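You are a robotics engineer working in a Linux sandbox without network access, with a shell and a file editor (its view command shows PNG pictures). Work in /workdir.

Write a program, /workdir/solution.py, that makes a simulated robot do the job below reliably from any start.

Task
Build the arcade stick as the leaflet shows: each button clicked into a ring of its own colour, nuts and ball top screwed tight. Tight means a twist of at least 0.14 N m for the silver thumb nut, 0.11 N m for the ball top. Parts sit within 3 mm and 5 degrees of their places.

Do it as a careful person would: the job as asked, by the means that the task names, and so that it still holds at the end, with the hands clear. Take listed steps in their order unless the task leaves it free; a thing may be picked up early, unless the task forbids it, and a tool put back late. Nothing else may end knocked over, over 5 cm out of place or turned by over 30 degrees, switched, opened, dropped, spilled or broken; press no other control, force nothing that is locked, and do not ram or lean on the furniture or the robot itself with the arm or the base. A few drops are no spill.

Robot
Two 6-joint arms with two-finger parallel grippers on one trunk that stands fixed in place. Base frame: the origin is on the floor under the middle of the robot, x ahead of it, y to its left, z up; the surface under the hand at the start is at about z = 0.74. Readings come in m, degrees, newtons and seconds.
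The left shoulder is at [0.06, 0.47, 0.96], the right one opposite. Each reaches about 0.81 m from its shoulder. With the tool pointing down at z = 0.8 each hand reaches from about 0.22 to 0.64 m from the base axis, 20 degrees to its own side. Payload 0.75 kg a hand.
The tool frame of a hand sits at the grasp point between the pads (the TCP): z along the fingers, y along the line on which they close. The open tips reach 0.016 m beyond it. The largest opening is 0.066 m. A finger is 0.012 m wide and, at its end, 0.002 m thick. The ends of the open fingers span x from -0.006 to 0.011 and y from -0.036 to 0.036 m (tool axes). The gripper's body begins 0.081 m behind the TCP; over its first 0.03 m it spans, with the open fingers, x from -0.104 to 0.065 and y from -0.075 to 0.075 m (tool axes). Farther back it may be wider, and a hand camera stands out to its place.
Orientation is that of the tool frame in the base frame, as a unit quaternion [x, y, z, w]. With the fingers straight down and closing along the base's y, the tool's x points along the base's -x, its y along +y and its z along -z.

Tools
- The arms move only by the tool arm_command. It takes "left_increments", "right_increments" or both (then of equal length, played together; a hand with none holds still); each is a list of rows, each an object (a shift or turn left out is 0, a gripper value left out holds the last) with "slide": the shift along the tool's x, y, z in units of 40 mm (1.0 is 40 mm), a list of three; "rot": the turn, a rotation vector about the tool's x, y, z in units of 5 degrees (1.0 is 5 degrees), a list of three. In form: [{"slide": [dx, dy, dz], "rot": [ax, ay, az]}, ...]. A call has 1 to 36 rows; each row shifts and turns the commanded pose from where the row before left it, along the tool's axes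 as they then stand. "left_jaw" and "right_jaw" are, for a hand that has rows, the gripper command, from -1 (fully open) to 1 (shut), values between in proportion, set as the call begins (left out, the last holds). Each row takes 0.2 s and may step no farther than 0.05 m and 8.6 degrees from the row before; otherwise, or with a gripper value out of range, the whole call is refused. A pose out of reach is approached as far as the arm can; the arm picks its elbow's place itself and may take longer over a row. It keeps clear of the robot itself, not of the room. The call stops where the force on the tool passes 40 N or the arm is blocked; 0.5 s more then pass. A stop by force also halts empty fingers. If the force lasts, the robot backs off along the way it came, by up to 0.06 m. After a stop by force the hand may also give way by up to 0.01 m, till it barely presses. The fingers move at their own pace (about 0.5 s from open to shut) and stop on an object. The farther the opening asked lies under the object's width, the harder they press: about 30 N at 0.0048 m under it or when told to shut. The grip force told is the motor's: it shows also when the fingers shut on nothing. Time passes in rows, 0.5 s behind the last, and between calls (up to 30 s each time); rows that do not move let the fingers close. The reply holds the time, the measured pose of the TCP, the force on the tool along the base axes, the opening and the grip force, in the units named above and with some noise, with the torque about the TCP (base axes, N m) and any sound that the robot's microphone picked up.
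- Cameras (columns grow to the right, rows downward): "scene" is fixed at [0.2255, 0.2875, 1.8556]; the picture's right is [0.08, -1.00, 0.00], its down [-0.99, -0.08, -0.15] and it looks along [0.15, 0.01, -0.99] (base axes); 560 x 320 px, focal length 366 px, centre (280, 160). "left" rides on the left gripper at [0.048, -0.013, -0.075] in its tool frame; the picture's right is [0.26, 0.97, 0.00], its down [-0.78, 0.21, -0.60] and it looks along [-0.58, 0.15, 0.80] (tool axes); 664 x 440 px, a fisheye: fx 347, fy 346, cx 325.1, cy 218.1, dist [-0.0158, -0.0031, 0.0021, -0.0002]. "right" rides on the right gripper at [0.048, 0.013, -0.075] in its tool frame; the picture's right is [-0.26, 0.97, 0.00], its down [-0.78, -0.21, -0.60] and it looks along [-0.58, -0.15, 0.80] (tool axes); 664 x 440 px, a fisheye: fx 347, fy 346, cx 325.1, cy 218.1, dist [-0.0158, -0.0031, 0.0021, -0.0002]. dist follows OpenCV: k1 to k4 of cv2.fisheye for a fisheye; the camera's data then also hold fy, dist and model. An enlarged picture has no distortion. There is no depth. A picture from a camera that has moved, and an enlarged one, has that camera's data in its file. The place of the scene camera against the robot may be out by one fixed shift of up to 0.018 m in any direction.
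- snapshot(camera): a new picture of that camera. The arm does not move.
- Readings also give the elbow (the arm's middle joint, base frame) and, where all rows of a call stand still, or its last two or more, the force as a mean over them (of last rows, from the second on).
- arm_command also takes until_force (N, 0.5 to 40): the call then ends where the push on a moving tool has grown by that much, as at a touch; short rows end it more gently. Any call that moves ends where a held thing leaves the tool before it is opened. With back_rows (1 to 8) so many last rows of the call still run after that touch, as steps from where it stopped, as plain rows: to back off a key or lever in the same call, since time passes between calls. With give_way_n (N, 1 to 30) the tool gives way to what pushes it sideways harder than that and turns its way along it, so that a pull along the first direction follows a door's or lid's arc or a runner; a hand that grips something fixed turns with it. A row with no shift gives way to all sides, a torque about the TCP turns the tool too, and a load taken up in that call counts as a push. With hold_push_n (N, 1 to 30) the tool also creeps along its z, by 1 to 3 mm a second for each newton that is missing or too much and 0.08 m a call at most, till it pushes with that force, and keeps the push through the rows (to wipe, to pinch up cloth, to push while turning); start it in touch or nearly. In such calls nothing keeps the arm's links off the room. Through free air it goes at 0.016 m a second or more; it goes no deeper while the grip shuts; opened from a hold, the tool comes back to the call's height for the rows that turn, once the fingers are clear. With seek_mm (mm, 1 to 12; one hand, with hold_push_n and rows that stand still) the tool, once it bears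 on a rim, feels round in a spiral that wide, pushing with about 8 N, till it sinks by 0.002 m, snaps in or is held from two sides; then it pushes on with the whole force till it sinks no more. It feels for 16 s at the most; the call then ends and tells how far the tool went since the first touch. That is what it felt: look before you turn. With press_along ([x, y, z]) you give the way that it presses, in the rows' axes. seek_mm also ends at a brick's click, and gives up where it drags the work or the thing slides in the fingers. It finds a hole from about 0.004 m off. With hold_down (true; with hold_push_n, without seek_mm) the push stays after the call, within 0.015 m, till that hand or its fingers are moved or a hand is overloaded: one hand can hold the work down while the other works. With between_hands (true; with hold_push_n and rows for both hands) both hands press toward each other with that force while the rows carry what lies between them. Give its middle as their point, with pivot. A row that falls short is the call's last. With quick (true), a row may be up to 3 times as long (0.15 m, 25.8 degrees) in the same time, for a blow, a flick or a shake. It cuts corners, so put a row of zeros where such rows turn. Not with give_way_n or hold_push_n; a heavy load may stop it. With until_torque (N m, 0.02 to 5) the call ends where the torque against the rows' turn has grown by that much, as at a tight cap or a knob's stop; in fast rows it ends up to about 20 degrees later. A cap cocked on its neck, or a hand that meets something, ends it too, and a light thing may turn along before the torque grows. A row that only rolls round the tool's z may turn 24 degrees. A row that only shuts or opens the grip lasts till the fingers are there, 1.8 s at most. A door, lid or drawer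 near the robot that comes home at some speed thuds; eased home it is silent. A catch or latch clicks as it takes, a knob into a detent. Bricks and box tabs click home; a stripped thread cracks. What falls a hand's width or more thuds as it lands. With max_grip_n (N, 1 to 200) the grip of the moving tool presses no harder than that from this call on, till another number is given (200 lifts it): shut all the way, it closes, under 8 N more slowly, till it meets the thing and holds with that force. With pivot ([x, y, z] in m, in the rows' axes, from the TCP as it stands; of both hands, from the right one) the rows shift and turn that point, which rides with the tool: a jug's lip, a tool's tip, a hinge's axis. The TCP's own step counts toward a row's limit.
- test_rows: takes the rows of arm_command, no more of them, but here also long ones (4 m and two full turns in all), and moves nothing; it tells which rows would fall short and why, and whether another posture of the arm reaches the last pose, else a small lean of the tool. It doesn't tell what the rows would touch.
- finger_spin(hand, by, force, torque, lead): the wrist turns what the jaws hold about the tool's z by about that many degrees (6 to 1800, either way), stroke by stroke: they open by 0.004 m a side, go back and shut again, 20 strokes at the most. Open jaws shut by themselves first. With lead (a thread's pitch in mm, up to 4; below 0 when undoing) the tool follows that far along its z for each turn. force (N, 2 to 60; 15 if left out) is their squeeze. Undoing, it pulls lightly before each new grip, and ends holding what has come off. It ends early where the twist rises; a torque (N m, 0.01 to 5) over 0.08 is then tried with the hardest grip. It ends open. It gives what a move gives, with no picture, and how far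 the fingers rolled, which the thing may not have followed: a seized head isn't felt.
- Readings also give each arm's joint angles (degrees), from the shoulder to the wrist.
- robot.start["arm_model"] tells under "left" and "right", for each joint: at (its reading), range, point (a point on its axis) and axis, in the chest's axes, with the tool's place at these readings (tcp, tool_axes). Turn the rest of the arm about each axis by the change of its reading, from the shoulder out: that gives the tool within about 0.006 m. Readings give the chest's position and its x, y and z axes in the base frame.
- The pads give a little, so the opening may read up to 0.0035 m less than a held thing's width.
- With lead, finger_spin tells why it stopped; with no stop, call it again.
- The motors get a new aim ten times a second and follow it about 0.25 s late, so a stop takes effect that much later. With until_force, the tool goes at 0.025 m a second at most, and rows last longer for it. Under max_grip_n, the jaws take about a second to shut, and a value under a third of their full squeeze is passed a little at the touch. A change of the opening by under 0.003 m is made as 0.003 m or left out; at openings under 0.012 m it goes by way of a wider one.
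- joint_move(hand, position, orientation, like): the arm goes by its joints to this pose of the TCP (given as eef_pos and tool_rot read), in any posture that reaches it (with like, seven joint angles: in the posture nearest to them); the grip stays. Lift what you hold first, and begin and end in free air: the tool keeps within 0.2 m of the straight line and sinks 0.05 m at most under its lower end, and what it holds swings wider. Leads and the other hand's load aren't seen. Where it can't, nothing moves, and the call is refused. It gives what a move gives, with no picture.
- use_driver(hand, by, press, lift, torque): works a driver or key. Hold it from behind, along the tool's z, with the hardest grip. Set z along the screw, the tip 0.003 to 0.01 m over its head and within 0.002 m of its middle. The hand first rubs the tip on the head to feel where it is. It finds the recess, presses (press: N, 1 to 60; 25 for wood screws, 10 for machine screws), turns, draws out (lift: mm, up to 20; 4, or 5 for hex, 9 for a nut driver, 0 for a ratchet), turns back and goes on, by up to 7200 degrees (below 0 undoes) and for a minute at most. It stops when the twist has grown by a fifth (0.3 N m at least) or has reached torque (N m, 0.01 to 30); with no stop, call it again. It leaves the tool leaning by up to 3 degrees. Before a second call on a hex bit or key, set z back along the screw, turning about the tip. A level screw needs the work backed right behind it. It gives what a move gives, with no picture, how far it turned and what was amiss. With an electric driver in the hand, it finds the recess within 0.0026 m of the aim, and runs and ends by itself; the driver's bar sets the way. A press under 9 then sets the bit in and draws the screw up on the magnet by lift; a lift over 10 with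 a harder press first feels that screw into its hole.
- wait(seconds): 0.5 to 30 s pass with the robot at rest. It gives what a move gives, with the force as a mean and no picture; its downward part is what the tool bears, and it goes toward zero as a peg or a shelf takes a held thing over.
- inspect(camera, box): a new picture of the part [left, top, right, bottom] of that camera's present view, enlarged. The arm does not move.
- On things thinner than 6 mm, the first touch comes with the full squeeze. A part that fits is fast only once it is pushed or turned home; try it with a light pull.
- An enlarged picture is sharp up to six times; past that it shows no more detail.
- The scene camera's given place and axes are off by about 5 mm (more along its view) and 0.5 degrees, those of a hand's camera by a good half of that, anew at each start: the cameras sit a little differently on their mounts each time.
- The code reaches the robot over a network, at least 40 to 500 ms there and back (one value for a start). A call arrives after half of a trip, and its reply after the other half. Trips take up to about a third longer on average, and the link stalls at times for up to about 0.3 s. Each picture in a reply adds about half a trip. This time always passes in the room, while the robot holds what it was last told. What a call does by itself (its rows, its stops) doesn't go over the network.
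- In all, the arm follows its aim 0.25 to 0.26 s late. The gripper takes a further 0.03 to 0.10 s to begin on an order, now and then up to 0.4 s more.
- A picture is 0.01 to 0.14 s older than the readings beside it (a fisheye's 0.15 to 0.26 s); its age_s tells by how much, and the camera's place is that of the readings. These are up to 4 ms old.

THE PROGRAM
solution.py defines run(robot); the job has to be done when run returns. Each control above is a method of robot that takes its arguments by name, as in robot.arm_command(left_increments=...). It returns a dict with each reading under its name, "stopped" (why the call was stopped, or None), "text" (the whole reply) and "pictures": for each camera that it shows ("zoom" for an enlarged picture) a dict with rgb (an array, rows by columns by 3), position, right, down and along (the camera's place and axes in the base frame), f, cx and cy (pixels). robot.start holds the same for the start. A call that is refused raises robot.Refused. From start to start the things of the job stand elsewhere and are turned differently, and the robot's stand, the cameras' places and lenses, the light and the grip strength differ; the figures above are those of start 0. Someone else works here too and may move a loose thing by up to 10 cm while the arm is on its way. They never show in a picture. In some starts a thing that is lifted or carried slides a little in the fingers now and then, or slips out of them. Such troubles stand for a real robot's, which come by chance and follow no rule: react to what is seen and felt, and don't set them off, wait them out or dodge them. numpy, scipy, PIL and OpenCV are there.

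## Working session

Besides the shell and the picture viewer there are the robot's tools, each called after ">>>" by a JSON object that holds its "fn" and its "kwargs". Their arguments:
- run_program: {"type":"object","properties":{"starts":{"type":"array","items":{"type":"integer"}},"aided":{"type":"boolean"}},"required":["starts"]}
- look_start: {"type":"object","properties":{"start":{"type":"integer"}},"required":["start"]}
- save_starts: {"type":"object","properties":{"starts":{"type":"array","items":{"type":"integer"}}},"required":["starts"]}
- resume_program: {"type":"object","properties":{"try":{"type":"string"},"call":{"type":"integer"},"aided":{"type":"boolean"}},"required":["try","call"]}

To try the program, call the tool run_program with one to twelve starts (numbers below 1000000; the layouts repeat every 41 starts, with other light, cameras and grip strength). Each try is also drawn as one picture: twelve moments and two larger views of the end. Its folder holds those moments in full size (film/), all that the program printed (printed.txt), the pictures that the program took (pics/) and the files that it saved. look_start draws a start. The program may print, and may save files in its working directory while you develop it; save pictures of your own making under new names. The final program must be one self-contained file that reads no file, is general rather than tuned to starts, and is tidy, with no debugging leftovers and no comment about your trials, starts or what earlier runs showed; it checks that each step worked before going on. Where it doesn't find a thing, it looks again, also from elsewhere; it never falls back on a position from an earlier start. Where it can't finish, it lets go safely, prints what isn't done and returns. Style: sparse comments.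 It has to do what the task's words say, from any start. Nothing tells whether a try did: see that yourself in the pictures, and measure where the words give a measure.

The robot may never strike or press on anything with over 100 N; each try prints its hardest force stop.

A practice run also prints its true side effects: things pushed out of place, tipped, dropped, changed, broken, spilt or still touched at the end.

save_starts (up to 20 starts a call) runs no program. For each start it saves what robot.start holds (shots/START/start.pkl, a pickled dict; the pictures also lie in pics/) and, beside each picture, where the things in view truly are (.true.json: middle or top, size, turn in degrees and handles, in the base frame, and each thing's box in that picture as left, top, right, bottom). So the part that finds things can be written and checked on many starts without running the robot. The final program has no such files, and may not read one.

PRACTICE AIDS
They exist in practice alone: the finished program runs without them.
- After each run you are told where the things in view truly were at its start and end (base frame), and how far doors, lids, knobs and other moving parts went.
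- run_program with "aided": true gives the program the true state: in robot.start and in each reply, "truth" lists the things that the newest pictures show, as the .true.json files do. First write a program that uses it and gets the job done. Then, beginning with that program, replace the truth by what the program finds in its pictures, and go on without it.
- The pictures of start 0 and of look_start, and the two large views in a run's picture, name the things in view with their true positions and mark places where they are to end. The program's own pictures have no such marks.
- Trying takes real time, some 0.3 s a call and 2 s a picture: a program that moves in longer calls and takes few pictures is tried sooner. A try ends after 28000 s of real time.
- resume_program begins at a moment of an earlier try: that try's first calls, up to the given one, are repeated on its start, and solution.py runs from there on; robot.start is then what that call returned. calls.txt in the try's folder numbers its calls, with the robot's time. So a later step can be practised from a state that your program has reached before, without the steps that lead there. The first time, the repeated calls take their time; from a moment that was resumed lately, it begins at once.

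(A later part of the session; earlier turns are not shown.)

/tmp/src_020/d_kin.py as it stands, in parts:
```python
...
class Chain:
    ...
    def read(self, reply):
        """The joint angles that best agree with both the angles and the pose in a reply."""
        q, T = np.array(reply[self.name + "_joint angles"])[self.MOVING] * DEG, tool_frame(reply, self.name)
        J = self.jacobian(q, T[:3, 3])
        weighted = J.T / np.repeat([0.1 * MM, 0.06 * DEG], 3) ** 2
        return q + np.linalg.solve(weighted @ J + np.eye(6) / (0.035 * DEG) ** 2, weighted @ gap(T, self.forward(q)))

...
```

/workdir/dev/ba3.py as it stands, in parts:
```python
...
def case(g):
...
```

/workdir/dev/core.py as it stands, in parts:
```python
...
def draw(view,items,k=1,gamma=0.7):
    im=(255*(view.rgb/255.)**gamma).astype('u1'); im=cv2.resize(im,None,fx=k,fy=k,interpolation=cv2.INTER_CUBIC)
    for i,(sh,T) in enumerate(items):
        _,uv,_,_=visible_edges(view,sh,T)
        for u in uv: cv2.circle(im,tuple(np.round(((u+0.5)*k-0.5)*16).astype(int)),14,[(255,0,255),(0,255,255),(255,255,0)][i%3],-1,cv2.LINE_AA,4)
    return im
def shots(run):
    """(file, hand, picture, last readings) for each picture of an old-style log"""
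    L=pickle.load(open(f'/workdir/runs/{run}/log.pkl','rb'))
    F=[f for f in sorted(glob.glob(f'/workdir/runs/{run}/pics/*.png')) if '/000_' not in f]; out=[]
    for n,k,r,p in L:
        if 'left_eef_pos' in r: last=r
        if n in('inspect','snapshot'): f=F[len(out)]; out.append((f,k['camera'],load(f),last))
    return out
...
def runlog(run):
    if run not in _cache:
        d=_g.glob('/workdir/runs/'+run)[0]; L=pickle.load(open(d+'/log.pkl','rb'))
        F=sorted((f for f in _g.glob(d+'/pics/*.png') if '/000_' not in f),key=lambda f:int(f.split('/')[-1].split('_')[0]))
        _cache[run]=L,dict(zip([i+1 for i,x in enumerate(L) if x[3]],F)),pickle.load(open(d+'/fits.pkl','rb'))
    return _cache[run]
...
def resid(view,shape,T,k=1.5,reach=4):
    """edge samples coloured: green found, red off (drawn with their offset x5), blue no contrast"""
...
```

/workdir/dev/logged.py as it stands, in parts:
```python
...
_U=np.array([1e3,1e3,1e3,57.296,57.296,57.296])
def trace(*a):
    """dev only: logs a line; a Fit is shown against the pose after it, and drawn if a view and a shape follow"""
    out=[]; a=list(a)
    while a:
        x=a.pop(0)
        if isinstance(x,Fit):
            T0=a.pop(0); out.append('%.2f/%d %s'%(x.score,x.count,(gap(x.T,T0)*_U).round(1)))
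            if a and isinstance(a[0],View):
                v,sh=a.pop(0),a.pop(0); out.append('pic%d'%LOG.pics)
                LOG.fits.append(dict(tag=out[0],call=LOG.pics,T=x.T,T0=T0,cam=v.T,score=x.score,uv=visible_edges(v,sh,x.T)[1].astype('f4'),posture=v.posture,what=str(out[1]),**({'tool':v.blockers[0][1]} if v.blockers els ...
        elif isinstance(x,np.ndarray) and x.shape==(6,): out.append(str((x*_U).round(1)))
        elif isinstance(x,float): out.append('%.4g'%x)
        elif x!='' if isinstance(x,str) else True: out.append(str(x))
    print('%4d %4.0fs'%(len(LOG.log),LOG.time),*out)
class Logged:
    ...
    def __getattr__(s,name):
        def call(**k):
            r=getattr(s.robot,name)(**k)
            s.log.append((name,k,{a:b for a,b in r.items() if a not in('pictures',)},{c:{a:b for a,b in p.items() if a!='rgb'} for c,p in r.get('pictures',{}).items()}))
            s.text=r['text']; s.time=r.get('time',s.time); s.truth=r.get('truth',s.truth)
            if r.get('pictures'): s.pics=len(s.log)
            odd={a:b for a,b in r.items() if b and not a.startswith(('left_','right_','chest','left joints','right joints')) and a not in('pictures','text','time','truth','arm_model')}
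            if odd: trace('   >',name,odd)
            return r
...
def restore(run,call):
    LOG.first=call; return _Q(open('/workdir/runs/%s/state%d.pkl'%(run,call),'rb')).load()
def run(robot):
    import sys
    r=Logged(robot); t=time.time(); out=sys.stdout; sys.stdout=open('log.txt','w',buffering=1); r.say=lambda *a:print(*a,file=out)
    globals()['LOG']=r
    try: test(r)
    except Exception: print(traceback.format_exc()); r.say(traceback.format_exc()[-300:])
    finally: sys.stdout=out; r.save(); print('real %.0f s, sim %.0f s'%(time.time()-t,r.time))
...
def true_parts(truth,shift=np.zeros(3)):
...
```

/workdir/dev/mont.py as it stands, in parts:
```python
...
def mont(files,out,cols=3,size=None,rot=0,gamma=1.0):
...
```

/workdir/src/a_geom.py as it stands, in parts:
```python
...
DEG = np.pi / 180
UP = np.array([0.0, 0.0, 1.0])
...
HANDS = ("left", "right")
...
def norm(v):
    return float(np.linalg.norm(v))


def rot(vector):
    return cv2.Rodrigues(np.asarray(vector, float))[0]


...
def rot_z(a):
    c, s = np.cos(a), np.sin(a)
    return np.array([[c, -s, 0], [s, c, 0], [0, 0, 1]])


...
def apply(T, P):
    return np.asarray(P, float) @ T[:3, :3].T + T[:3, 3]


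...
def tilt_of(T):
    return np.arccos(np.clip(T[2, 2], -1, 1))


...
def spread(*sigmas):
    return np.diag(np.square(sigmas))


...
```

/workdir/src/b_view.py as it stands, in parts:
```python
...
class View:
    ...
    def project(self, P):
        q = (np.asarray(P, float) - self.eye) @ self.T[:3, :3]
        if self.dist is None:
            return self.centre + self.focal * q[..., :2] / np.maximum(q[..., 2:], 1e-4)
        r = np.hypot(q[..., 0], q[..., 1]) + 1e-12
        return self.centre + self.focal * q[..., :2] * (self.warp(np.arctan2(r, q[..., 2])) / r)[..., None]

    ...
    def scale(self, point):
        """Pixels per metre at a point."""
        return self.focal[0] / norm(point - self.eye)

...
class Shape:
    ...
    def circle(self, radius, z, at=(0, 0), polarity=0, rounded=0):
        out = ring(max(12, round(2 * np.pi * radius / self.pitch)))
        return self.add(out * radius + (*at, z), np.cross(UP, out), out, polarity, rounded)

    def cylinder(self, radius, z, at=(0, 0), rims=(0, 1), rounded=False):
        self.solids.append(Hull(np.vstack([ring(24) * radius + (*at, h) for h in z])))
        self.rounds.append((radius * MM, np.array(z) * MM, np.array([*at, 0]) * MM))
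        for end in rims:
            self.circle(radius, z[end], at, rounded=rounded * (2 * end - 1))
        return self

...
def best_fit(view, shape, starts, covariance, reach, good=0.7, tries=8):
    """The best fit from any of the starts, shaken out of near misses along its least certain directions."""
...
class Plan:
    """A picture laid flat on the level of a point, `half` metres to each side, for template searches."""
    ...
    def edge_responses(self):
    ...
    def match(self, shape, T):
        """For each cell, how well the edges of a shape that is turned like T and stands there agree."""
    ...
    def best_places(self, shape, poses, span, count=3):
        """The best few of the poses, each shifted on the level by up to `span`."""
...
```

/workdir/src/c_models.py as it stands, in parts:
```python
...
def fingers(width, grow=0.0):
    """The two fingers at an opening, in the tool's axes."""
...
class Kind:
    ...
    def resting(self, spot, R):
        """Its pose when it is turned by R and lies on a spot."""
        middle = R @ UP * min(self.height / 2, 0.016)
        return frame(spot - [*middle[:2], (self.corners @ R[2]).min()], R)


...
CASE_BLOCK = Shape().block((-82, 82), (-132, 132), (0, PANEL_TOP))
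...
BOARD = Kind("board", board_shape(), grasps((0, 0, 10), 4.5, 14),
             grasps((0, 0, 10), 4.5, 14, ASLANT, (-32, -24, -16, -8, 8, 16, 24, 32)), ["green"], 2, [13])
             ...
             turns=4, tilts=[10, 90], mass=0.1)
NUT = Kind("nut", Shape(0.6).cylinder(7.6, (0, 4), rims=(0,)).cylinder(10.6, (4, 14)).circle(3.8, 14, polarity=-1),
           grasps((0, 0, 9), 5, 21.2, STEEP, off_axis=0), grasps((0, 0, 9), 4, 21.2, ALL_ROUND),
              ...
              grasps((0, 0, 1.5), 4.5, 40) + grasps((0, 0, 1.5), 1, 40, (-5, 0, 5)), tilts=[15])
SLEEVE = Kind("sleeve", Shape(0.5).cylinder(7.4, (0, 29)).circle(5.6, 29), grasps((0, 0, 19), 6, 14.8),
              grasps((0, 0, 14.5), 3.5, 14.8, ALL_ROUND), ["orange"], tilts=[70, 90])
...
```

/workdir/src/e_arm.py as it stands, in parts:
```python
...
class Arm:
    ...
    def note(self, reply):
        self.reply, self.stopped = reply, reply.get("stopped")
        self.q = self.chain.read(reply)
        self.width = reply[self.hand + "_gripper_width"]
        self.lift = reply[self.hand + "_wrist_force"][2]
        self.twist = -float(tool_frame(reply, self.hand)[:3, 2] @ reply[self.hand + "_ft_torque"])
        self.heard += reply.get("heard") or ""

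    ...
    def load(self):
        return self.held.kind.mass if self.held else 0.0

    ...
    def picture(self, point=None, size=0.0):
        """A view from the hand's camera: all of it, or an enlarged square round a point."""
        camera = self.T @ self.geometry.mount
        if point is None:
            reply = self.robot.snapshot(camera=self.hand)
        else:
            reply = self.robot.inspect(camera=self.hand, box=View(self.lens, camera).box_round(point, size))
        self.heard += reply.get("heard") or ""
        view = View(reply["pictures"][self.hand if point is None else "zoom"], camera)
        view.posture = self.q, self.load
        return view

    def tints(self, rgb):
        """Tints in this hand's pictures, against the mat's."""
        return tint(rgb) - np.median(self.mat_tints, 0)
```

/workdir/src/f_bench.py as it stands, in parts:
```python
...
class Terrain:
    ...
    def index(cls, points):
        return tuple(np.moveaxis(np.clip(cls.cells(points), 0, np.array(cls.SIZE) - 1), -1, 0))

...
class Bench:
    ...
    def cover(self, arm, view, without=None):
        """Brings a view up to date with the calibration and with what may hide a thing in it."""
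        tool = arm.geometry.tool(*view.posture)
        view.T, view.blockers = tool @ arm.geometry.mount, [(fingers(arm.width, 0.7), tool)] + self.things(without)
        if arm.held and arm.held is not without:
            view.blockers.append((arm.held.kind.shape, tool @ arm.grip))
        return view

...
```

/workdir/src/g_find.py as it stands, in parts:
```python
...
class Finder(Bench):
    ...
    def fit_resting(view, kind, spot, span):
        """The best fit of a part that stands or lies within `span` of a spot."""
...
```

```bash
cd /workdir && for s in 2 6 19; do echo == $s; grep -v "stops so far" runs/022_start$s/log.txt | grep -E "patch|PART|gone" | cut -c1-140; done
```

```text
== 2
  40   58s patch [0.404 0.568 0.746] girth 79.2 None hidden 0.31 -> panel
  45   64s patch [0.294 0.15  0.738] girth 18.3 yellow hidden 0.00 -> button
  46   64s patch [0.615 0.309 0.746] girth 17.5 None hidden 0.05 -> weight
  49   70s patch [0.25  0.14  0.746] girth 7.5 None hidden 0.20 -> None
  52   73s patch [0.342 0.018 0.746] girth 18.0 blue hidden 0.00 -> button
  53   73s patch [0.516 0.074 0.746] girth 10.6 None hidden 0.17 -> nut
  54   73s patch [ 0.292 -0.016  0.738] girth 7.5 None hidden 0.00 -> nut
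  57   77s patch [0.416 0.019 0.746] girth 19.2 red hidden 0.11 -> button
  61   84s patch [0.572 0.081 0.746] girth 19.5 None dark hidden 0.00 -> washer
  62   84s patch [ 0.572 -0.057  0.746] girth 19.2 red hidden 0.00 -> ball top
  63   84s patch [ 0.501 -0.096  0.746] girth 18.8 yellow hidden 0.00 -> button
  64   84s patch [ 0.459 -0.189  0.738] girth 15.3 green hidden 0.00 -> None
  65   84s patch [ 0.558 -0.127  0.746] girth 11.4 None hidden 0.00 -> nut
  68   96s patch [ 0.345 -0.037  0.746] girth 18.6 red hidden 0.00 -> button
  69   96s patch [ 0.46  -0.189  0.738] girth 15.7 green hidden 0.00 -> None
  70   96s patch [ 0.337 -0.15   0.746] girth 11.7 None hidden 0.00 -> nut
  71   96s patch [ 0.391 -0.088  0.746] girth 10.5 orange hidden 0.00 -> sleeve
  75  107s patch [ 0.346 -0.112  0.746] girth 15.0 green hidden 0.18 -> button
  78  112s patch [0.632 0.481 0.746] girth 13.4 None hidden 0.02 -> nut
  81  116s patch [0.577 0.619 0.746] girth 29.5 None hidden 0.00 -> lever unit
  82  116s patch [0.614 0.495 0.746] girth 12.1 green hidden 0.00 -> None
  85  124s patch [0.626 0.496 0.738] girth 9.5 None hidden 0.00 -> None
  88  128s patch [0.628 0.497 0.738] girth 7.5 None hidden 0.03 -> None
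  91  131s patch [ 0.417 -0.05   0.746] girth 17.1 blue hidden 0.00 -> button
  99  142s patch [0.753 0.478 0.746] girth 51.0 None hidden 0.51 -> None
 124  178s patch [0.25  0.218 0.746] girth 7.5 None hidden 0.18 -> nut
 131  185s patch [0.249 0.079 0.746] girth 6.7 None hidden 0.20 -> nut
 135  193s patch [ 0.459 -0.19   0.738] girth 15.9 green hidden 0.00 -> None
 138  198s patch [ 0.46  -0.189  0.738] girth 16.5 green hidden 0.00 -> None
 152  218s patch [0.613 0.495 0.746] girth 13.8 green hidden 0.00 -> None
 155  223s patch [0.627 0.492 0.738] girth 10.1 None hidden 0.00 -> nut
 165  236s gone nut [0.6271 0.4662 0.7611]
 166  236s patch [0.638 0.469 0.738] girth 7.5 None hidden 0.06 -> nut
 169  240s patch [0.648 0.464 0.738] girth 11.4 green hidden 0.00 -> None
 172  244s patch [0.621 0.497 0.746] girth 10.6 green hidden 0.05 -> None
 209  303s PART panel None tilt 0 z 23.3 [0.6 0.6 1.3] None 0
 209  303s PART button yellow tilt 0 z -2.3 [-1.6 -0.5 -2.5] yellow 0
 209  303s PART weight None tilt 2 z -3.2 [ 0.7 -0.4 -2.4] None 0
 209  303s PART button blue tilt 0 z -2.5 [0.345 0.023 0.758] no truth
 209  303s PART nut None tilt 0 z 3.9 [-1.2  1.5  3.9] None 0
 209  303s PART nut None tilt 52 z -7.3 [-0.6  1.2  0.9] None 52
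 209  303s PART button red tilt 0 z -2.1 [-0.5 -0.8 -2.3] red 0
 209  303s PART washer None tilt 0 z 8.8 [ 0.3  1.2 -2.7] None 0
 209  303s PART ball top red tilt 0 z -3.5 [ 0.57  -0.057  0.76 ] no truth
 209  303s PART button yellow tilt 0 z -2.0 [-1.5 -1.4 -2.3] yellow 0
 209  303s PART nut None tilt 0 z 4.3 [-2.6 -0.3  4.3] None 0
 209  303s PART button red tilt 0 z -1.9 [-0.5  0.8 -2.1] red 0
 209  303s PART nut None tilt 6 z 5.6 [0.1 0.4 6.3] None 0
 209  303s PART sleeve orange tilt 0 z 4.7 [-0.5 -0.2  5.3] None 0
 209  303s PART button green tilt 0 z 1.2 [-0.5  1.4  1.1] green 0
 209  303s PART lever unit None tilt 0 z -3.0 [ 2.2  3.  -2.4] None 0
 209  303s PART button blue tilt 0 z -0.1 [ 0.416 -0.041  0.761] no truth
 209  303s PART nut None tilt 128 z -1.2 [0.258 0.207 0.757] no truth
 209  303s PART nut None tilt 128 z -1.1 [0.258 0.092 0.757] no truth
 209  303s PART nut None tilt 51 z -15.9 [0.618 0.484 0.74 ] no truth
 209  303s PART nut None tilt 69 z -9.6 [0.623 0.466 0.747] no truth
== 6
  40   72s patch [0.398 0.491 0.747] girth 85.5 None hidden 0.27 -> panel
  41   72s patch [0.31  0.152 0.747] girth 17.1 green hidden 0.00 -> button
  44   78s patch [0.535 0.603 0.743] girth 25.5 None hidden 0.23 -> lever unit
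  47   84s patch [0.263 0.068 0.739] girth 18.8 yellow hidden 0.25 -> None
  48   84s patch [ 0.298 -0.021  0.739] girth 10.6 None hidden 0.00 -> None
  49   84s patch [0.245 0.108 0.747] girth 8.1 None hidden 0.17 -> None
  52   91s patch [0.613 0.077 0.747] girth 18.1 None hidden 0.19 -> weight
  53   91s patch [0.264 0.069 0.739] girth 17.1 yellow hidden 0.21 -> None
  54   91s patch [0.63  0.429 0.747] girth 12.8 None hidden 0.16 -> None
  55   91s patch [ 0.3   -0.019  0.743] girth 10.9 None hidden 0.03 -> weight
  56   91s patch [0.625 0.397 0.739] girth 10.5 green hidden 0.00 -> None
  58  103s gone weight [ 0.2818 -0.0145  0.762 ]
  59  103s patch [ 0.571 -0.024  0.747] girth 18.8 None dark hidden 0.03 -> washer
  60  103s patch [ 0.298 -0.019  0.739] girth 11.7 None hidden 0.00 -> None
  61  103s patch [0.626 0.396 0.739] girth 10.5 green hidden 0.00 -> None
  65  116s patch [ 0.586 -0.211  0.747] girth 20.1 red hidden 0.00 -> button
  66  116s patch [ 0.411 -0.078  0.747] girth 19.0 red hidden 0.00 -> button
  67  116s patch [ 0.494 -0.094  0.747] girth 18.3 yellow hidden 0.00 -> button
  68  116s patch [ 0.435 -0.165  0.747] girth 17.1 blue hidden 0.00 -> button
  69  116s patch [ 0.461 -0.23   0.747] girth 15.0 green hidden 0.00 -> button
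  70  116s patch [ 0.519 -0.239  0.747] girth 12.0 None hidden 0.00 -> nut
  71  116s patch [ 0.544 -0.069  0.747] girth 11.4 None hidden 0.00 -> nut
  72  116s patch [ 0.558 -0.155  0.747] girth 10.9 None hidden 0.00 -> nut
  73  116s patch [ 0.602 -0.11   0.747] girth 10.1 orange hidden 0.00 -> sleeve
  74  116s patch [ 0.246 -0.036  0.747] girth 7.5 None hidden 0.23 -> None
  77  134s patch [ 0.316 -0.135  0.747] girth 19.0 red hidden 0.00 -> None
  78  134s patch [ 0.364 -0.065  0.747] girth 17.6 blue hidden 0.00 -> button
  82  143s patch [0.605 0.097 0.747] girth 18.8 None hidden 0.00 -> weight
  87  153s patch [0.63  0.43  0.747] girth 11.4 None hidden 0.20 -> None
 111  190s patch [ 0.301 -0.01   0.747] girth 11.4 None hidden 0.00 -> nut
 114  195s patch [ 0.318 -0.129  0.747] girth 19.5 red hidden 0.00 -> button
 126  214s patch [0.626 0.439 0.747] girth 17.6 green hidden 0.00 -> board
 173  291s patch [0.264 0.07  0.739] girth 16.8 yellow hidden 0.20 -> None
 191  319s patch [ 0.742 -0.217  0.739] girth 13.8 yellow hidden 0.14 -> None
 209  351s PART panel None tilt 0 z 23.2 [-0.8  0.4  1.2] None 0
 209  351s PART button green tilt 0 z 1.5 [1.1 1.3 1.3] green 0
 209  351s PART lever unit None tilt 0 z -2.0 [-1.4  3.1 -1.3] None 0
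 209  351s PART washer None tilt 0 z 9.5 [ 2.1 -0.7 -1.8] None 0
 209  351s PART button red tilt 23 z 4.1 [ 0.579 -0.202  0.769] no truth
 209  351s PART button red tilt 0 z -0.2 [ 0.4 -0.4 -0.4] red 0
 209  351s PART button yellow tilt 0 z -2.1 [ 0.9 -0.5 -2.4] yellow 0
 209  351s PART button blue tilt 0 z -0.9 [ 0.436 -0.162  0.761] no truth
 209  351s PART button green tilt 0 z -0.8 [ 1.  -1.4 -1. ] green 0
 209  351s PART nut None tilt 0 z 4.7 [0.2 1.7 4.7] None 0
 209  351s PART nut None tilt 0 z 4.4 [-0.6 -0.4  4.4] None 0
 209  351s PART nut None tilt 0 z 4.7 [-0.5  0.6  4.7] None 0
 209  351s PART sleeve orange tilt 0 z 4.1 [-0.9  0.   4.6] None 0
 209  351s PART button blue tilt 0 z -0.8 [ 0.364 -0.069  0.761] no truth
 209  351s PART weight None tilt 1 z -1.5 [ 1.3  0.7 -1.1] None 0
 209  351s PART nut None tilt 0 z 5.4 [ 0.3 -4.3  5.4] None 0
 209  351s PART button red tilt 0 z -1.2 [ 1.   0.9 -1.4] red 0
 209  351s PART board green tilt 15 z -7.2 [-1.   1.3  0.6] None 16
== 19
  40   62s patch [0.389 0.542 0.746] girth 80.6 None hidden 0.20 -> panel
  41   62s patch [0.527 0.422 0.746] girth 8.5 None hidden 0.00 -> None
  44   68s patch [0.533 0.561 0.746] girth 28.2 None hidden 0.23 -> lever unit
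  45   68s patch [0.572 0.028 0.746] girth 18.0 None dark hidden 0.06 -> None
  46   68s patch [0.605 0.196 0.742] girth 18.0 None hidden 0.00 -> weight
  49   78s patch [0.57  0.03  0.746] girth 16.8 None dark hidden 0.22 -> None
  50   78s patch [0.439 0.034 0.746] girth 15.4 green hidden 0.00 -> button
  51   78s patch [0.528 0.422 0.746] girth 10.6 None hidden 0.00 -> None
  54   86s patch [ 0.397 -0.131  0.746] girth 13.4 yellow hidden 0.00 -> button
  55   86s patch [ 0.562 -0.028  0.746] girth 11.4 None hidden 0.01 -> nut
  58   91s patch [ 0.319 -0.097  0.746] girth 19.6 red hidden 0.00 -> button
  59   91s patch [ 0.342 -0.031  0.746] girth 17.5 blue hidden 0.00 -> button
  60   91s patch [ 0.461 -0.1    0.746] girth 12.0 None hidden 0.00 -> nut
  61   91s patch [ 0.347 -0.148  0.746] girth 11.7 green hidden 0.23 -> button
  62   91s patch [ 0.511 -0.075  0.746] girth 11.4 None hidden 0.00 -> nut
  65   99s patch [0.264 0.08  0.738] girth 16.8 yellow hidden 0.20 -> None
  68  102s patch [0.263 0.081 0.738] girth 18.2 yellow hidden 0.24 -> None
  88  128s patch [ 0.581 -0.188  0.746] girth 19.5 red hidden 0.00 -> ball top
  89  128s patch [ 0.492 -0.202  0.746] girth 19.2 red hidden 0.00 -> button
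  90  128s patch [ 0.563 -0.113  0.746] girth 16.8 blue hidden 0.00 -> button
  93  133s patch [ 0.442 -0.181  0.746] girth 10.1 orange hidden 0.08 -> sleeve
 107  153s patch [0.517 0.422 0.746] girth 18.3 green hidden 0.08 -> board
 111  161s gone board [0.5266 0.4223 0.7537]
 126  185s patch [0.57  0.034 0.746] girth 19.5 None hidden 0.00 -> washer
 133  195s patch [0.528 0.424 0.746] girth 12.9 None hidden 0.10 -> nut
 136  199s patch [0.537 0.411 0.746] girth 12.7 green hidden 0.22 -> board
 151  217s patch [0.263 0.08  0.738] girth 18.1 yellow hidden 0.23 -> None
 173  246s patch [ 0.637 -0.196  0.738] girth 8.7 None hidden 0.00 -> None
 176  249s patch [ 0.729 -0.322  0.746] girth 22.9 yellow hidden 0.19 -> None
 188  265s patch [0.263 0.078 0.738] girth 18.0 yellow hidden 0.21 -> None
 202  289s PART panel None tilt 0 z 23.6 [-5.1  0.8  1.6] None 0
 202  289s PART lever unit None tilt 0 z -3.5 [-2.1  4.6 -2.8] None 0
 202  289s PART weight None tilt 1 z -2.0 [ 0.3  2.  -1.6] None 0
 202  289s PART button green tilt 0 z 0.6 [0.437 0.039 0.762] no truth
 202  289s PART button yellow tilt 1 z 0.8 [ 4.7 -0.9  0.6] yellow 0
 202  289s PART nut None tilt 1 z 6.3 [1.8 5.7 6.4] None 0
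 202  289s PART button red tilt 0 z -0.6 [ 0.323 -0.087  0.761] no truth
 202  289s PART button blue tilt 0 z -0.8 [ 0.344 -0.025  0.76 ] no truth
 202  289s PART nut None tilt 1 z 5.7 [3.5 3.5 5.9] None 0
 202  289s PART button green tilt 0 z -0.6 [ 3.5 -3.7 -0.7] green 0
 202  289s PART nut None tilt 0 z 6.4 [1.6 3.7 6.5] None 0
 202  289s PART ball top red tilt 0 z -3.2 [ 5.1  0.7 -1.3] None 0
 202  289s PART button red tilt 0 z -1.8 [ 4.5 -0.8 -2. ] red 0
 202  289s PART button blue tilt 0 z -1.4 [ 3.8  0.7 -1.6] blue 0
 202  289s PART sleeve orange tilt 0 z 4.8 [ 3.2 -0.6  5.3] None 0
 202  289s PART washer None tilt 0 z 12.9 [3.4 1.7 1.4] None 0
 202  289s PART nut None tilt 133 z 1.0 [0.518 0.43  0.76 ] no truth
 202  289s PART board green tilt 0 z 0.1 [-2.7  2.2  0.6] None 0
```

```bash
cd /workdir && cat dev/py dev/show.py dev/mont.py | head -70; ls runs/022_start2 runs/022_start2/pics | head -30; cat > dev/surv.py <<'E'
"""offline access to run 022: bench after calibration, and the views of the survey"""
import types,os
exec(open('/workdir/dev/logged.py').read().split('def run(robot)')[0].replace('def trace(','def _trace('))
LOG=types.SimpleNamespace(first=0)
class Play:
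    def __init__(s,start,run='022'):
        s.run=f'{run}_start{start}'; s.L,s.F,s.fits=runlog(s.run)
        s.calls=sorted(int(f[5:-4]) for f in os.listdir('/workdir/runs/'+s.run) if f.startswith('state'))
        s.b=restore(s.run,s.calls[0]); s.end=restore(s.run,s.calls[-1]); s.start=pickle.load(open(f'/workdir/runs/{s.run}/start.pkl','rb'))
        for a in s.b.arms: a.robot=s
        s.b.robot=s
    def at(s,c):
        """sets the arms as they stood at call c (1-based); the arm of the picture"""
        r=next(r for _,_,r,_ in s.L[c-1::-1] if 'left_eef_pos' in r)
        for a in s.b.arms: a.note(r)
        s.c=c; return s.b.arms[HANDS.index(s.L[c-1][1]['camera'])]
    def snapshot(s,camera): return {'pictures':{camera:load(s.F[s.c])}}
    def inspect(s,camera,box): return {'pictures':{'zoom':load(s.F[s.c])}}
    def shots(s,name='snapshot'): return [i+1 for i,x in enumerate(s.L) if x[0]==name and i>=s.calls[0] and x[1]['camera'] in HANDS]
E
dev/py <<'E'
exec(open('/workdir/dev/surv.py').read())
ims=[]
for st,calls in ((2,[79,84,150,167]),(6,[52,56,85]),(19,[40,49,105,110,132])):
    p=Play(st)
    for c0 in calls:
        c=max(c for c in p.shots() if c<=c0); arm=p.at(c); b=p.b
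        view=b.cover(arm,arm.picture()); view.blockers=[(fingers(arm.width,1.5),arm.T),(CASE_BLOCK,b.case.T)]
        spot={2:[.623,.48],6:[.627,.425],19:[.527,.422]}[st]
        plan=Plan(view,np.array([*spot,b.ground+.008]),.07,.0015)
        red,blue=np.moveaxis(arm.tints(plan.rgb),-1,0)
        odd=((red>.105)|(red<-.22)|(blue>.17))&plan.seen
        im=np.vstack([plan.rgb.clip(0,255).astype('u1'),np.dstack([odd*255,ndimage.binary_closing(odd,iterations=2)*255,plan.seen*128]).astype('u1')])
        ims.append(cv2.resize(im,None,fx=1.6,fy=1.6))
cv2.imwrite('/workdir/pics/v.png',np.vstack([np.hstack(ims[:6]),np.hstack(ims[6:])])[...,::-1])
E
```

```text
#!/bin/bash
rm -f /workdir/pics/v.png; cd /workdir/dev; (echo "from core import *"; cat) > /workdir/dev/_tmp.py; python3 _tmp.py 2>&1 | cut -c1-${W:-170} | tail -${N:-60}
"""show.py RUN call[:tag] ... : pictures of a run with the fits drawn -> pics/v.png"""
import sys,pickle,glob,cv2,numpy as np,os,argparse
sys.path.insert(0,'/workdir/dev'); from mont import mont
a=argparse.ArgumentParser(); a.add_argument('run'); a.add_argument('calls',nargs='+'); a.add_argument('-c',type=int,default=3); a.add_argument('-s',type=int,default=520); a.add_argument('-n',action='store_true'); a=a.parse_args()
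os.system('rm -f /workdir/pics/v.png'); ims=[]; run=a.run
for c in a.calls:
    if '/' in c: run,c=c.split('/')
    d=glob.glob('/workdir/runs/'+run)[0]; F=pickle.load(open(d+'/fits.pkl','rb')); c=int(c)
    L=pickle.load(open(d+'/log.pkl','rb')); f=sorted((f for f in glob.glob(d+'/pics/*.png') if '/000_' not in f),key=lambda f:int(f.split('/')[-1].split('_')[0]))[sum(bool(x[3]) for x in L[:c])-1]; im=cv2.imread(f)[...,::-1]; im=(255*(im/255.)**.75).astype('u1'); im=cv2.resize(im,None,fx=2,fy=2,interpolation=cv2.INTER_CUBIC)
    for i,x in enumerate([x for x in F if x['call']==c and not a.n]):
        for u in x['uv']: cv2.circle(im,tuple(np.round(((u+.5)*2-.5)*16).astype(int)),28,[(255,0,255),(0,255,255),(255,255,0)][i%3],-1,cv2.LINE_AA,4)
    cv2.putText(im,str(c),(8,40),0,1.4,(255,255,0),3); ims.append(im)
mont(ims,'/workdir/pics/v.png',a.c,a.s)
import sys,numpy as np
from PIL import Image, ImageDraw
def mont(files,out,cols=3,size=None,rot=0,gamma=1.0):
    ims=[]
    for f in files:
        im=Image.open(f).convert('RGB') if isinstance(f,str) else Image.fromarray(f)
        if rot: im=im.rotate(rot)
        if gamma!=1: im=Image.fromarray((255*(np.array(im)/255.)**gamma).astype('uint8'))
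        if size:
            k=size/max(im.size); im=im.resize((int(im.size[0]*k),int(im.size[1]*k)),Image.LANCZOS)
        if isinstance(f,str): ImageDraw.Draw(im).text((3,3),f.split('/')[-1][:-4],fill=(255,255,0))
        ims.append(im)
    w=max(i.size[0] for i in ims); h=max(i.size[1] for i in ims)
    M=Image.new('RGB',(w*min(cols,len(ims)),h*((len(ims)+cols-1)//cols)))
    for k,i in enumerate(ims): M.paste(i,(k%cols*w,k//cols*h))
    M.save(out)
if __name__=='__main__':
    import argparse
    a=argparse.ArgumentParser(); a.add_argument('f',nargs='+'); a.add_argument('-o',default='/workdir/pics/v.png'); a.add_argument('-c',type=int,default=3); a.add_argument('-s',type=int); a.add_argument('-r',type=int,default=0); a.add_argument('-g',type=float,default=1)
    a=a.parse_args(); mont(a.f,a.o,a.c,a.s,a.r,a.g)
runs/022_start2:
calls.txt
extra.pkl
film
film.png
fits.pkl
log.pkl
log.txt
pics
printed.txt
solution.py
start.pkl
state206.pkl
state38.pkl

runs/022_start2/pics:
000_left.json
000_left.png
000_right.json
000_right.png
000_scene.json
000_scene.png
003_left.json
003_left.png
004_zoom.json
004_zoom.png
009_right.json
009_right.png
010_zoom.json
010_zoom.png
Traceback (most recent call last):
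  File "/workdir/dev/_tmp.py", line 5, in <module>
    p=Play(st)
  File "<string>", line 10, in __init__
AttributeError: 'tuple' object has no attribute 'arms'
```

```bash
cd /workdir && sed -i 's/s.b=restore(s.run,s.calls\[0\]); s.end=restore(s.run,s.calls\[-1\])/s.b=restore(s.run,s.calls[0])[0]; s.end=restore(s.run,s.calls[-1])[0]/' dev/surv.py && dev/py <<'E'
exec(open('/workdir/dev/surv.py').read())
ims=[]
for st,calls in ((2,[79,84,150,167]),(6,[52,56,85]),(19,[40,49,105,110,132])):
    p=Play(st)
    for c0 in calls:
        c=max(c for c in p.shots() if c<=c0); arm=p.at(c); b=p.b
        view=b.cover(arm,arm.picture()); view.blockers=[(fingers(arm.width,1.5),arm.T),(CASE_BLOCK,b.case.T)]
        spot={2:[.623,.48],6:[.627,.425],19:[.527,.422]}[st]
        plan=Plan(view,np.array([*spot,b.ground+.008]),.07,.0015)
        red,blue=np.moveaxis(arm.tints(plan.rgb),-1,0)
        odd=((red>.105)|(red<-.22)|(blue>.17))&plan.seen
        im=np.vstack([plan.rgb.clip(0,255).astype('u1'),np.dstack([odd*255,ndimage.binary_closing(odd,iterations=2)*255,plan.seen*128]).astype('u1')])
        ims.append(cv2.resize(im,None,fx=1.6,fy=1.6))
cv2.imwrite('/workdir/pics/v.png',np.vstack([np.hstack(ims[:6]),np.hstack(ims[6:])])[...,::-1])
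E
```

```text
(no output)
```

View /workdir/pics/v.png

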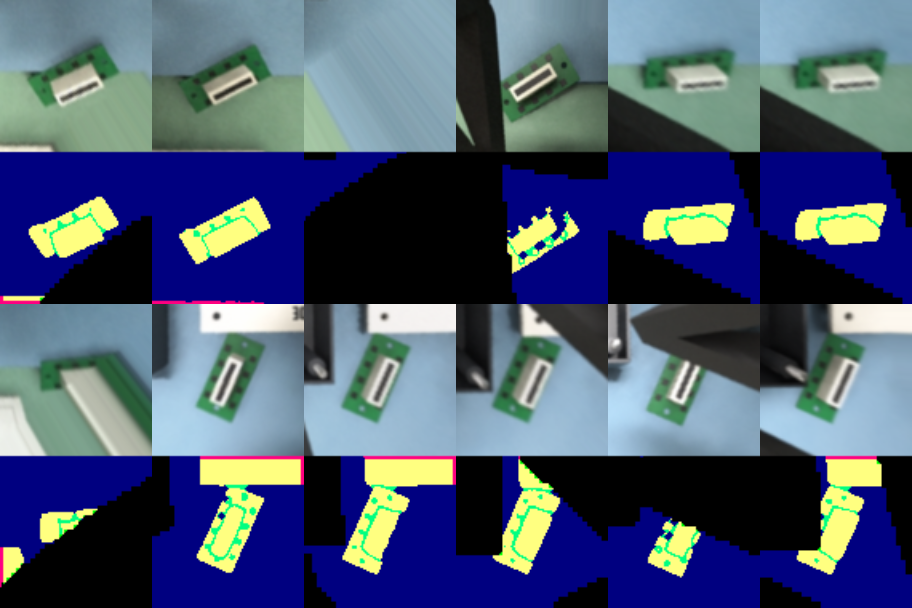

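```bash
cd /workdir && python3 - <<'E'
import re
s=open('src/c_models.py').read()
s=s.replace('cylinder(7.6, (0, 4), rims=(0,)).cylinder(10.6, (4, 14)).circle(3.8, 14, polarity=-1)','cylinder(7.75, (0, 4), rims=(0,)).cylinder(10.8, (4, 14)).circle(3.85, 14, polarity=-1)')
s=s.replace('cylinder(7.4, (0, 29)).circle(5.6, 29)','cylinder(7.53, (0, 29)).circle(5.7, 29)')
open('src/c_models.py','w').write(s)
E
cat > dev/idset.py <<'E'
exec(open('/workdir/dev/surv.py').read())
import re
exec('KINDS'+open('/workdir/dev/logged.py').read().split('\nKINDS')[1])
def cases(starts=(2,5,6,7,8,12,13,14,15,18,19)):
    for st in starts:
        p=Play(st); b=p.b
        PP=np.array([t['centre'] for t in p.start['truth'] if t['name']=='button panel'][0]); PC=PP+[.035,-.300,0]; PC[2]=.750; shift=b.site[:3,3]-PC
        truth={}
        for r in [p.start]+[x[2] for x in p.L]:
            for t in r.get('truth') or []: truth[(t['name'],tuple(np.round(t['centre'],2)))]=t
        T=true_parts(list(truth.values()),shift)
        for line in open(f'/workdir/runs/{p.run}/log.txt'):
            m=re.match(r' *(\d+) .*patch \[(.*)\] girth ([\d.]+) (\w+) (dark )?hidden (\S+) -> (.*)',line)
            if not m or float(m[3])>40: continue
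            c=int(m[1]); spot=np.array(m[2].split(),float); colour=None if m[4]=='None' else m[4]
            t=min(T,key=lambda t:norm((t.middle-spot)[:2])); t=t if norm((t.middle-spot)[:2])<(.03 if not t.kind.round else .02) else None
            arm=p.at(c); view=b.cover(arm,arm.picture(spot,.1))
            yield st,c,b,arm,view,spot,float(m[3])*1e-3,colour,bool(m[5]),m[7],t
E
dev/py <<'E'
exec(open('/workdir/dev/idset.py').read())
ims=[];n=0
for st,c,b,arm,view,spot,girth,colour,dark,got,t in cases():
    n+=1
    if got=='None' and t is not None and t.kind is not BOARD:
        im=(255*(view.rgb/255.)**.7).astype('u1').copy(); cv2.putText(im,f'{st}/{c} {t.kind.name} {t.tilt}',(5,40),0,1.3,(255,255,0),3); ims.append(im)
print(n,len(ims)); mont(ims,'/workdir/pics/v.png',7,200)
E
```

```text
322 42
```

View /workdir/pics/v.png

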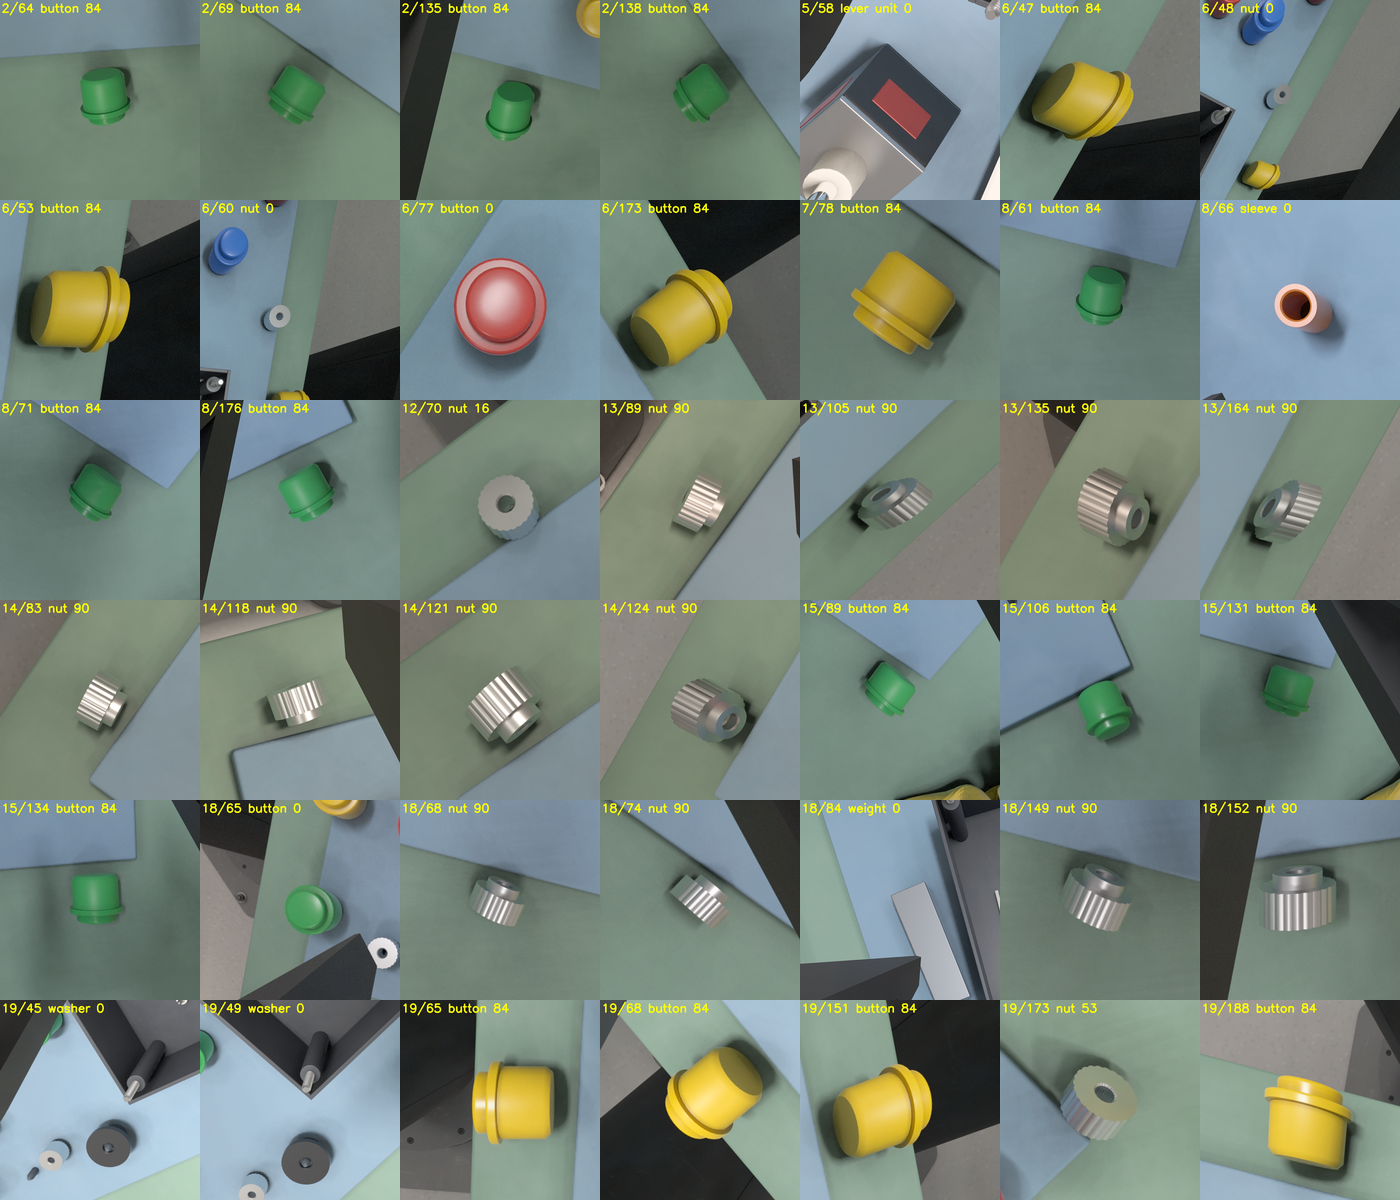

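```bash
cd /workdir && cat > /tmp/idt.py <<'E'
exec(open('/workdir/dev/idset.py').read())
import time
want={(6,47),(6,53),(7,78),(19,65),(19,188),(2,69),(13,89),(13,135),(14,121),(18,152),(19,173),(12,70),(6,77),(8,66),(19,45)}
ims=[]
for st,c,b,arm,view,spot,girth,colour,dark,got,t in cases():
    if (st,c) not in want: continue
    t0=time.time(); fit=b.fit_resting(view,t.kind,spot,.016); dt=time.time()-t0
    print(st,c,t.kind.name,t.tilt,'%.2f/%d'%(fit.score,fit.count),'tilt %.0f'%(tilt_of(fit.T)/DEG),'%.1fs'%dt,'bottom %.1f'%((apply(fit.T,t.kind.corners)[:,2].min()-b.ground)*1e3))
    im=resid(view,t.kind.shape,fit.T,1); u=view.project(apply(fit.T,UP*t.kind.height/2)); h=int(view.scale(spot)*t.kind.radius*1.7); 
    im=cv2.getRectSubPix(im,(2*h,2*h),tuple(map(float,u))); ims.append(im)
mont(ims,'/workdir/pics/v.png',5,300)
E
dev/py < /tmp/idt.py
```

```text
2 69 button 84 0.09/262 tilt 0 0.6s bottom -8.0
6 47 button 84 0.13/284 tilt 0 0.6s bottom -9.3
6 53 button 84 0.10/271 tilt 0 0.5s bottom -7.8
6 77 button 0 0.56/232 tilt 0 0.5s bottom -0.1
7 78 button 84 0.22/249 tilt 171 0.5s bottom -5.8
8 66 sleeve 0 0.80/333 tilt 0 0.4s bottom -1.2
12 70 nut 16 0.32/231 tilt 13 0.5s bottom -5.4
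13 89 nut 90 0.27/236 tilt 16 0.5s bottom -8.3
13 135 nut 90 0.18/246 tilt 0 0.5s bottom -6.7
14 121 nut 90 0.18/242 tilt 0 0.5s bottom -11.9
18 152 nut 90 0.17/244 tilt 0 0.5s bottom -12.9
19 45 washer 0 0.27/290 tilt 0 0.3s bottom 1.1
19 65 button 84 0.13/250 tilt 0 0.5s bottom -10.5
19 173 nut 53 0.43/274 tilt 53 0.6s bottom -6.9
19 188 button 84 0.10/267 tilt 0 0.6s bottom -13.1
```

```bash
cd /workdir && dev/py <<'E'
exec(open('/workdir/dev/idset.py').read())
ims=[]
for st,c,b,arm,view,spot,girth,colour,dark,got,t in cases((19,14)):
    if (st,c) not in {(19,65),(14,121)}: continue
    kind=t.kind; span=.016
    plan = Plan(view, spot + 0.01 * UP, span + 1.3 * max(kind.radius, kind.height), max(0.0008, kind.radius / 35))
    tipped = [rot_z(h*DEG) @ rot([tilt * DEG, 0, 0]) for tilt in kind.tilts for h in range(0,360,20)]
    poses=[kind.resting(spot,R) for R in tipped]
    sc=np.array([plan.match(kind.shape,T).max() for T in poses]).reshape(len(kind.tilts),-1); print(sc.round(2))
    starts=plan.best_places(kind.shape,poses,span,3)
    for T in starts:
        print(tilt_of(T)/DEG); ims.append(draw(view,[(kind.shape,T)]))
    ims.append((plan.edge_responses().max(0).clip(0,1)*255).astype('u1')[...,None].repeat(3,-1))
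mont(ims,'/workdir/pics/v.png',4,360)
E
```

```text
[[0.62 0.63 0.65 0.66 0.67 0.67 0.63 0.63 0.67 0.69 0.7  0.67 0.66 0.65 0.63 0.59 0.57 0.62]
 [0.56 0.57 0.51 0.53 0.61 0.67 0.64 0.59 0.6  0.55 0.46 0.52 0.53 0.53 0.51 0.46 0.42 0.53]
 [0.5  0.44 0.29 0.38 0.46 0.48 0.52 0.43 0.54 0.56 0.47 0.27 0.38 0.49 0.48 0.37 0.39 0.48]
 [0.55 0.47 0.47 0.47 0.51 0.53 0.4  0.32 0.47 0.51 0.5  0.5  0.4  0.5  0.59 0.49 0.47 0.54]
 [0.62 0.62 0.63 0.62 0.62 0.62 0.62 0.62 0.62 0.62 0.62 0.62 0.62 0.62 0.62 0.62 0.62 0.62]]
18.000000000000007
18.000000000000007
18.000000000000007
[[0.6  0.61 0.61 0.59 0.57 0.6  0.59 0.61 0.62 0.61 0.58 0.58 0.59 0.61 0.61 0.62 0.6  0.6 ]
 [0.54 0.57 0.52 0.53 0.49 0.53 0.51 0.52 0.6  0.61 0.59 0.59 0.53 0.51 0.52 0.53 0.53 0.51]
 [0.49 0.5  0.48 0.5  0.53 0.58 0.49 0.49 0.52 0.53 0.51 0.45 0.36 0.4  0.46 0.44 0.37 0.46]
 [0.47 0.45 0.32 0.38 0.46 0.47 0.42 0.37 0.47 0.51 0.44 0.28 0.38 0.47 0.52 0.42 0.34 0.39]
 [0.59 0.6  0.62 0.57 0.54 0.51 0.54 0.51 0.56 0.58 0.54 0.49 0.49 0.49 0.5  0.46 0.47 0.54]
 [0.63 0.63 0.63 0.64 0.63 0.64 0.63 0.63 0.63 0.64 0.64 0.63 0.63 0.64 0.63 0.63 0.63 0.63]]
180.0
180.0
180.0
```

View /workdir/pics/v.png

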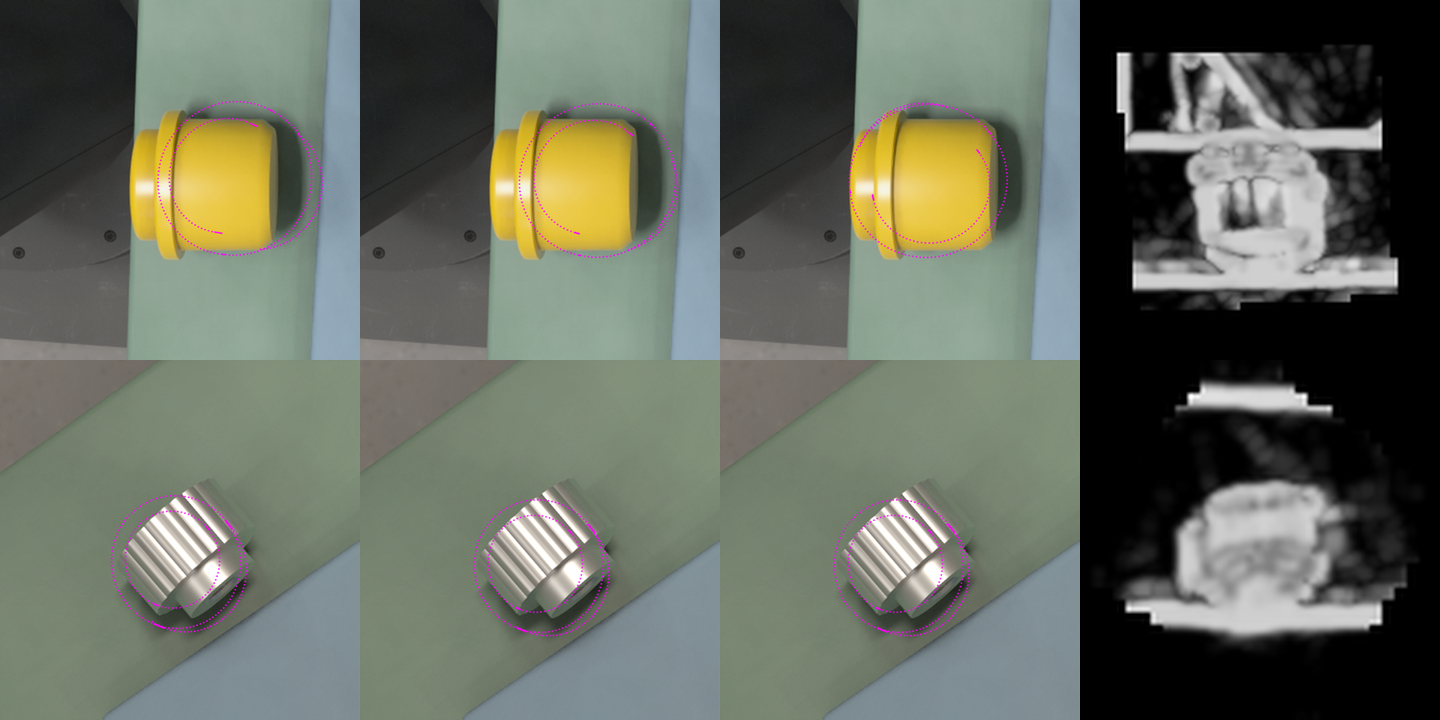

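```bash
cd /workdir && cat > /tmp/idt2.py <<'E'
exec(open('/workdir/dev/idset.py').read())
import time,collections
C=[x for x in cases() if x[-1] is not None and x[-1].kind.round and x[-1].tilt>10]
def tipped(view,kind,spot,span,grain,step,per):
    plan = Plan(view, spot + 0.01 * UP, span + 1.3 * max(kind.radius, kind.height), grain)
    doubt = spread(0.005, 0.005, 0.004, .17, .17, .17); starts=[]
    for tilt in kind.tilts:
        poses=[kind.resting(spot,rot_z(h*DEG)@rot([tilt*DEG,0,0])) for h in range(0,360,step if tilt<180 else 360)]
        starts+=plan.best_places(kind.shape,poses,span,per)
    return best_fit(view,kind.shape,starts,doubt,.003,.55,3)
for grain,step,per in ((.0008,20,2),(.0005,20,2),(.0005,15,3),(.00035,15,2)):
    out=[];t0=time.time()
    for st,c,b,arm,view,spot,girth,colour,dark,got,t in C:
        f=tipped(view,t.kind,spot,.012,grain,step,per); ok=abs(tilt_of(f.T)/DEG-t.tilt)<8
        out.append((t.kind.name[0],ok,f.score))
    print(grain,step,per,'%.1fs'%((time.time()-t0)/len(C)),sum(o[1] for o in out),len(out),' '.join('%s%s%.0f'%(k,'' if ok else '!',100*s) for k,ok,s in out))
E
W=400 dev/py < /tmp/idt2.py
```

```text
0.0008 20 2 0.6s 27 36 n49 b38 b37 b41 b41 b!22 b!24 b!25 b37 b44 b!26 b!21 b!16 n36 n51 n24 n24 n28 n23 n32 n28 n47 n30 b14 b40 b35 b38 n43 n!18 n39 n28 b!23 b28 b42 n43 b!18
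0.0005 20 2 0.7s 30 36 n49 b44 b37 b41 b39 b!22 b!23 b!25 b37 b44 b42 b44 b45 n54 n51 n29 n24 n!19 n23 n27 n28 n23 n30 b36 b40 b36 b38 n44 n44 n39 n25 b!23 b43 b!26 n43 b39
0.0005 15 3 1.0s 36 36 n48 b44 b37 b41 b41 b43 b41 b45 b37 b44 b42 b44 b45 n54 n51 n26 n23 n28 n23 n42 n32 n23 n30 b36 b40 b36 b38 n44 n44 n39 n21 b43 b43 b43 n43 b27
0.00035 15 2 1.1s 36 36 n48 b44 b37 b41 b39 b43 b42 b45 b37 b44 b42 b44 b45 n53 n51 n27 n24 n29 n23 n25 n32 n24 n30 b36 b40 b36 b38 n44 n44 n39 n21 b43 b43 b42 n43 b38
```

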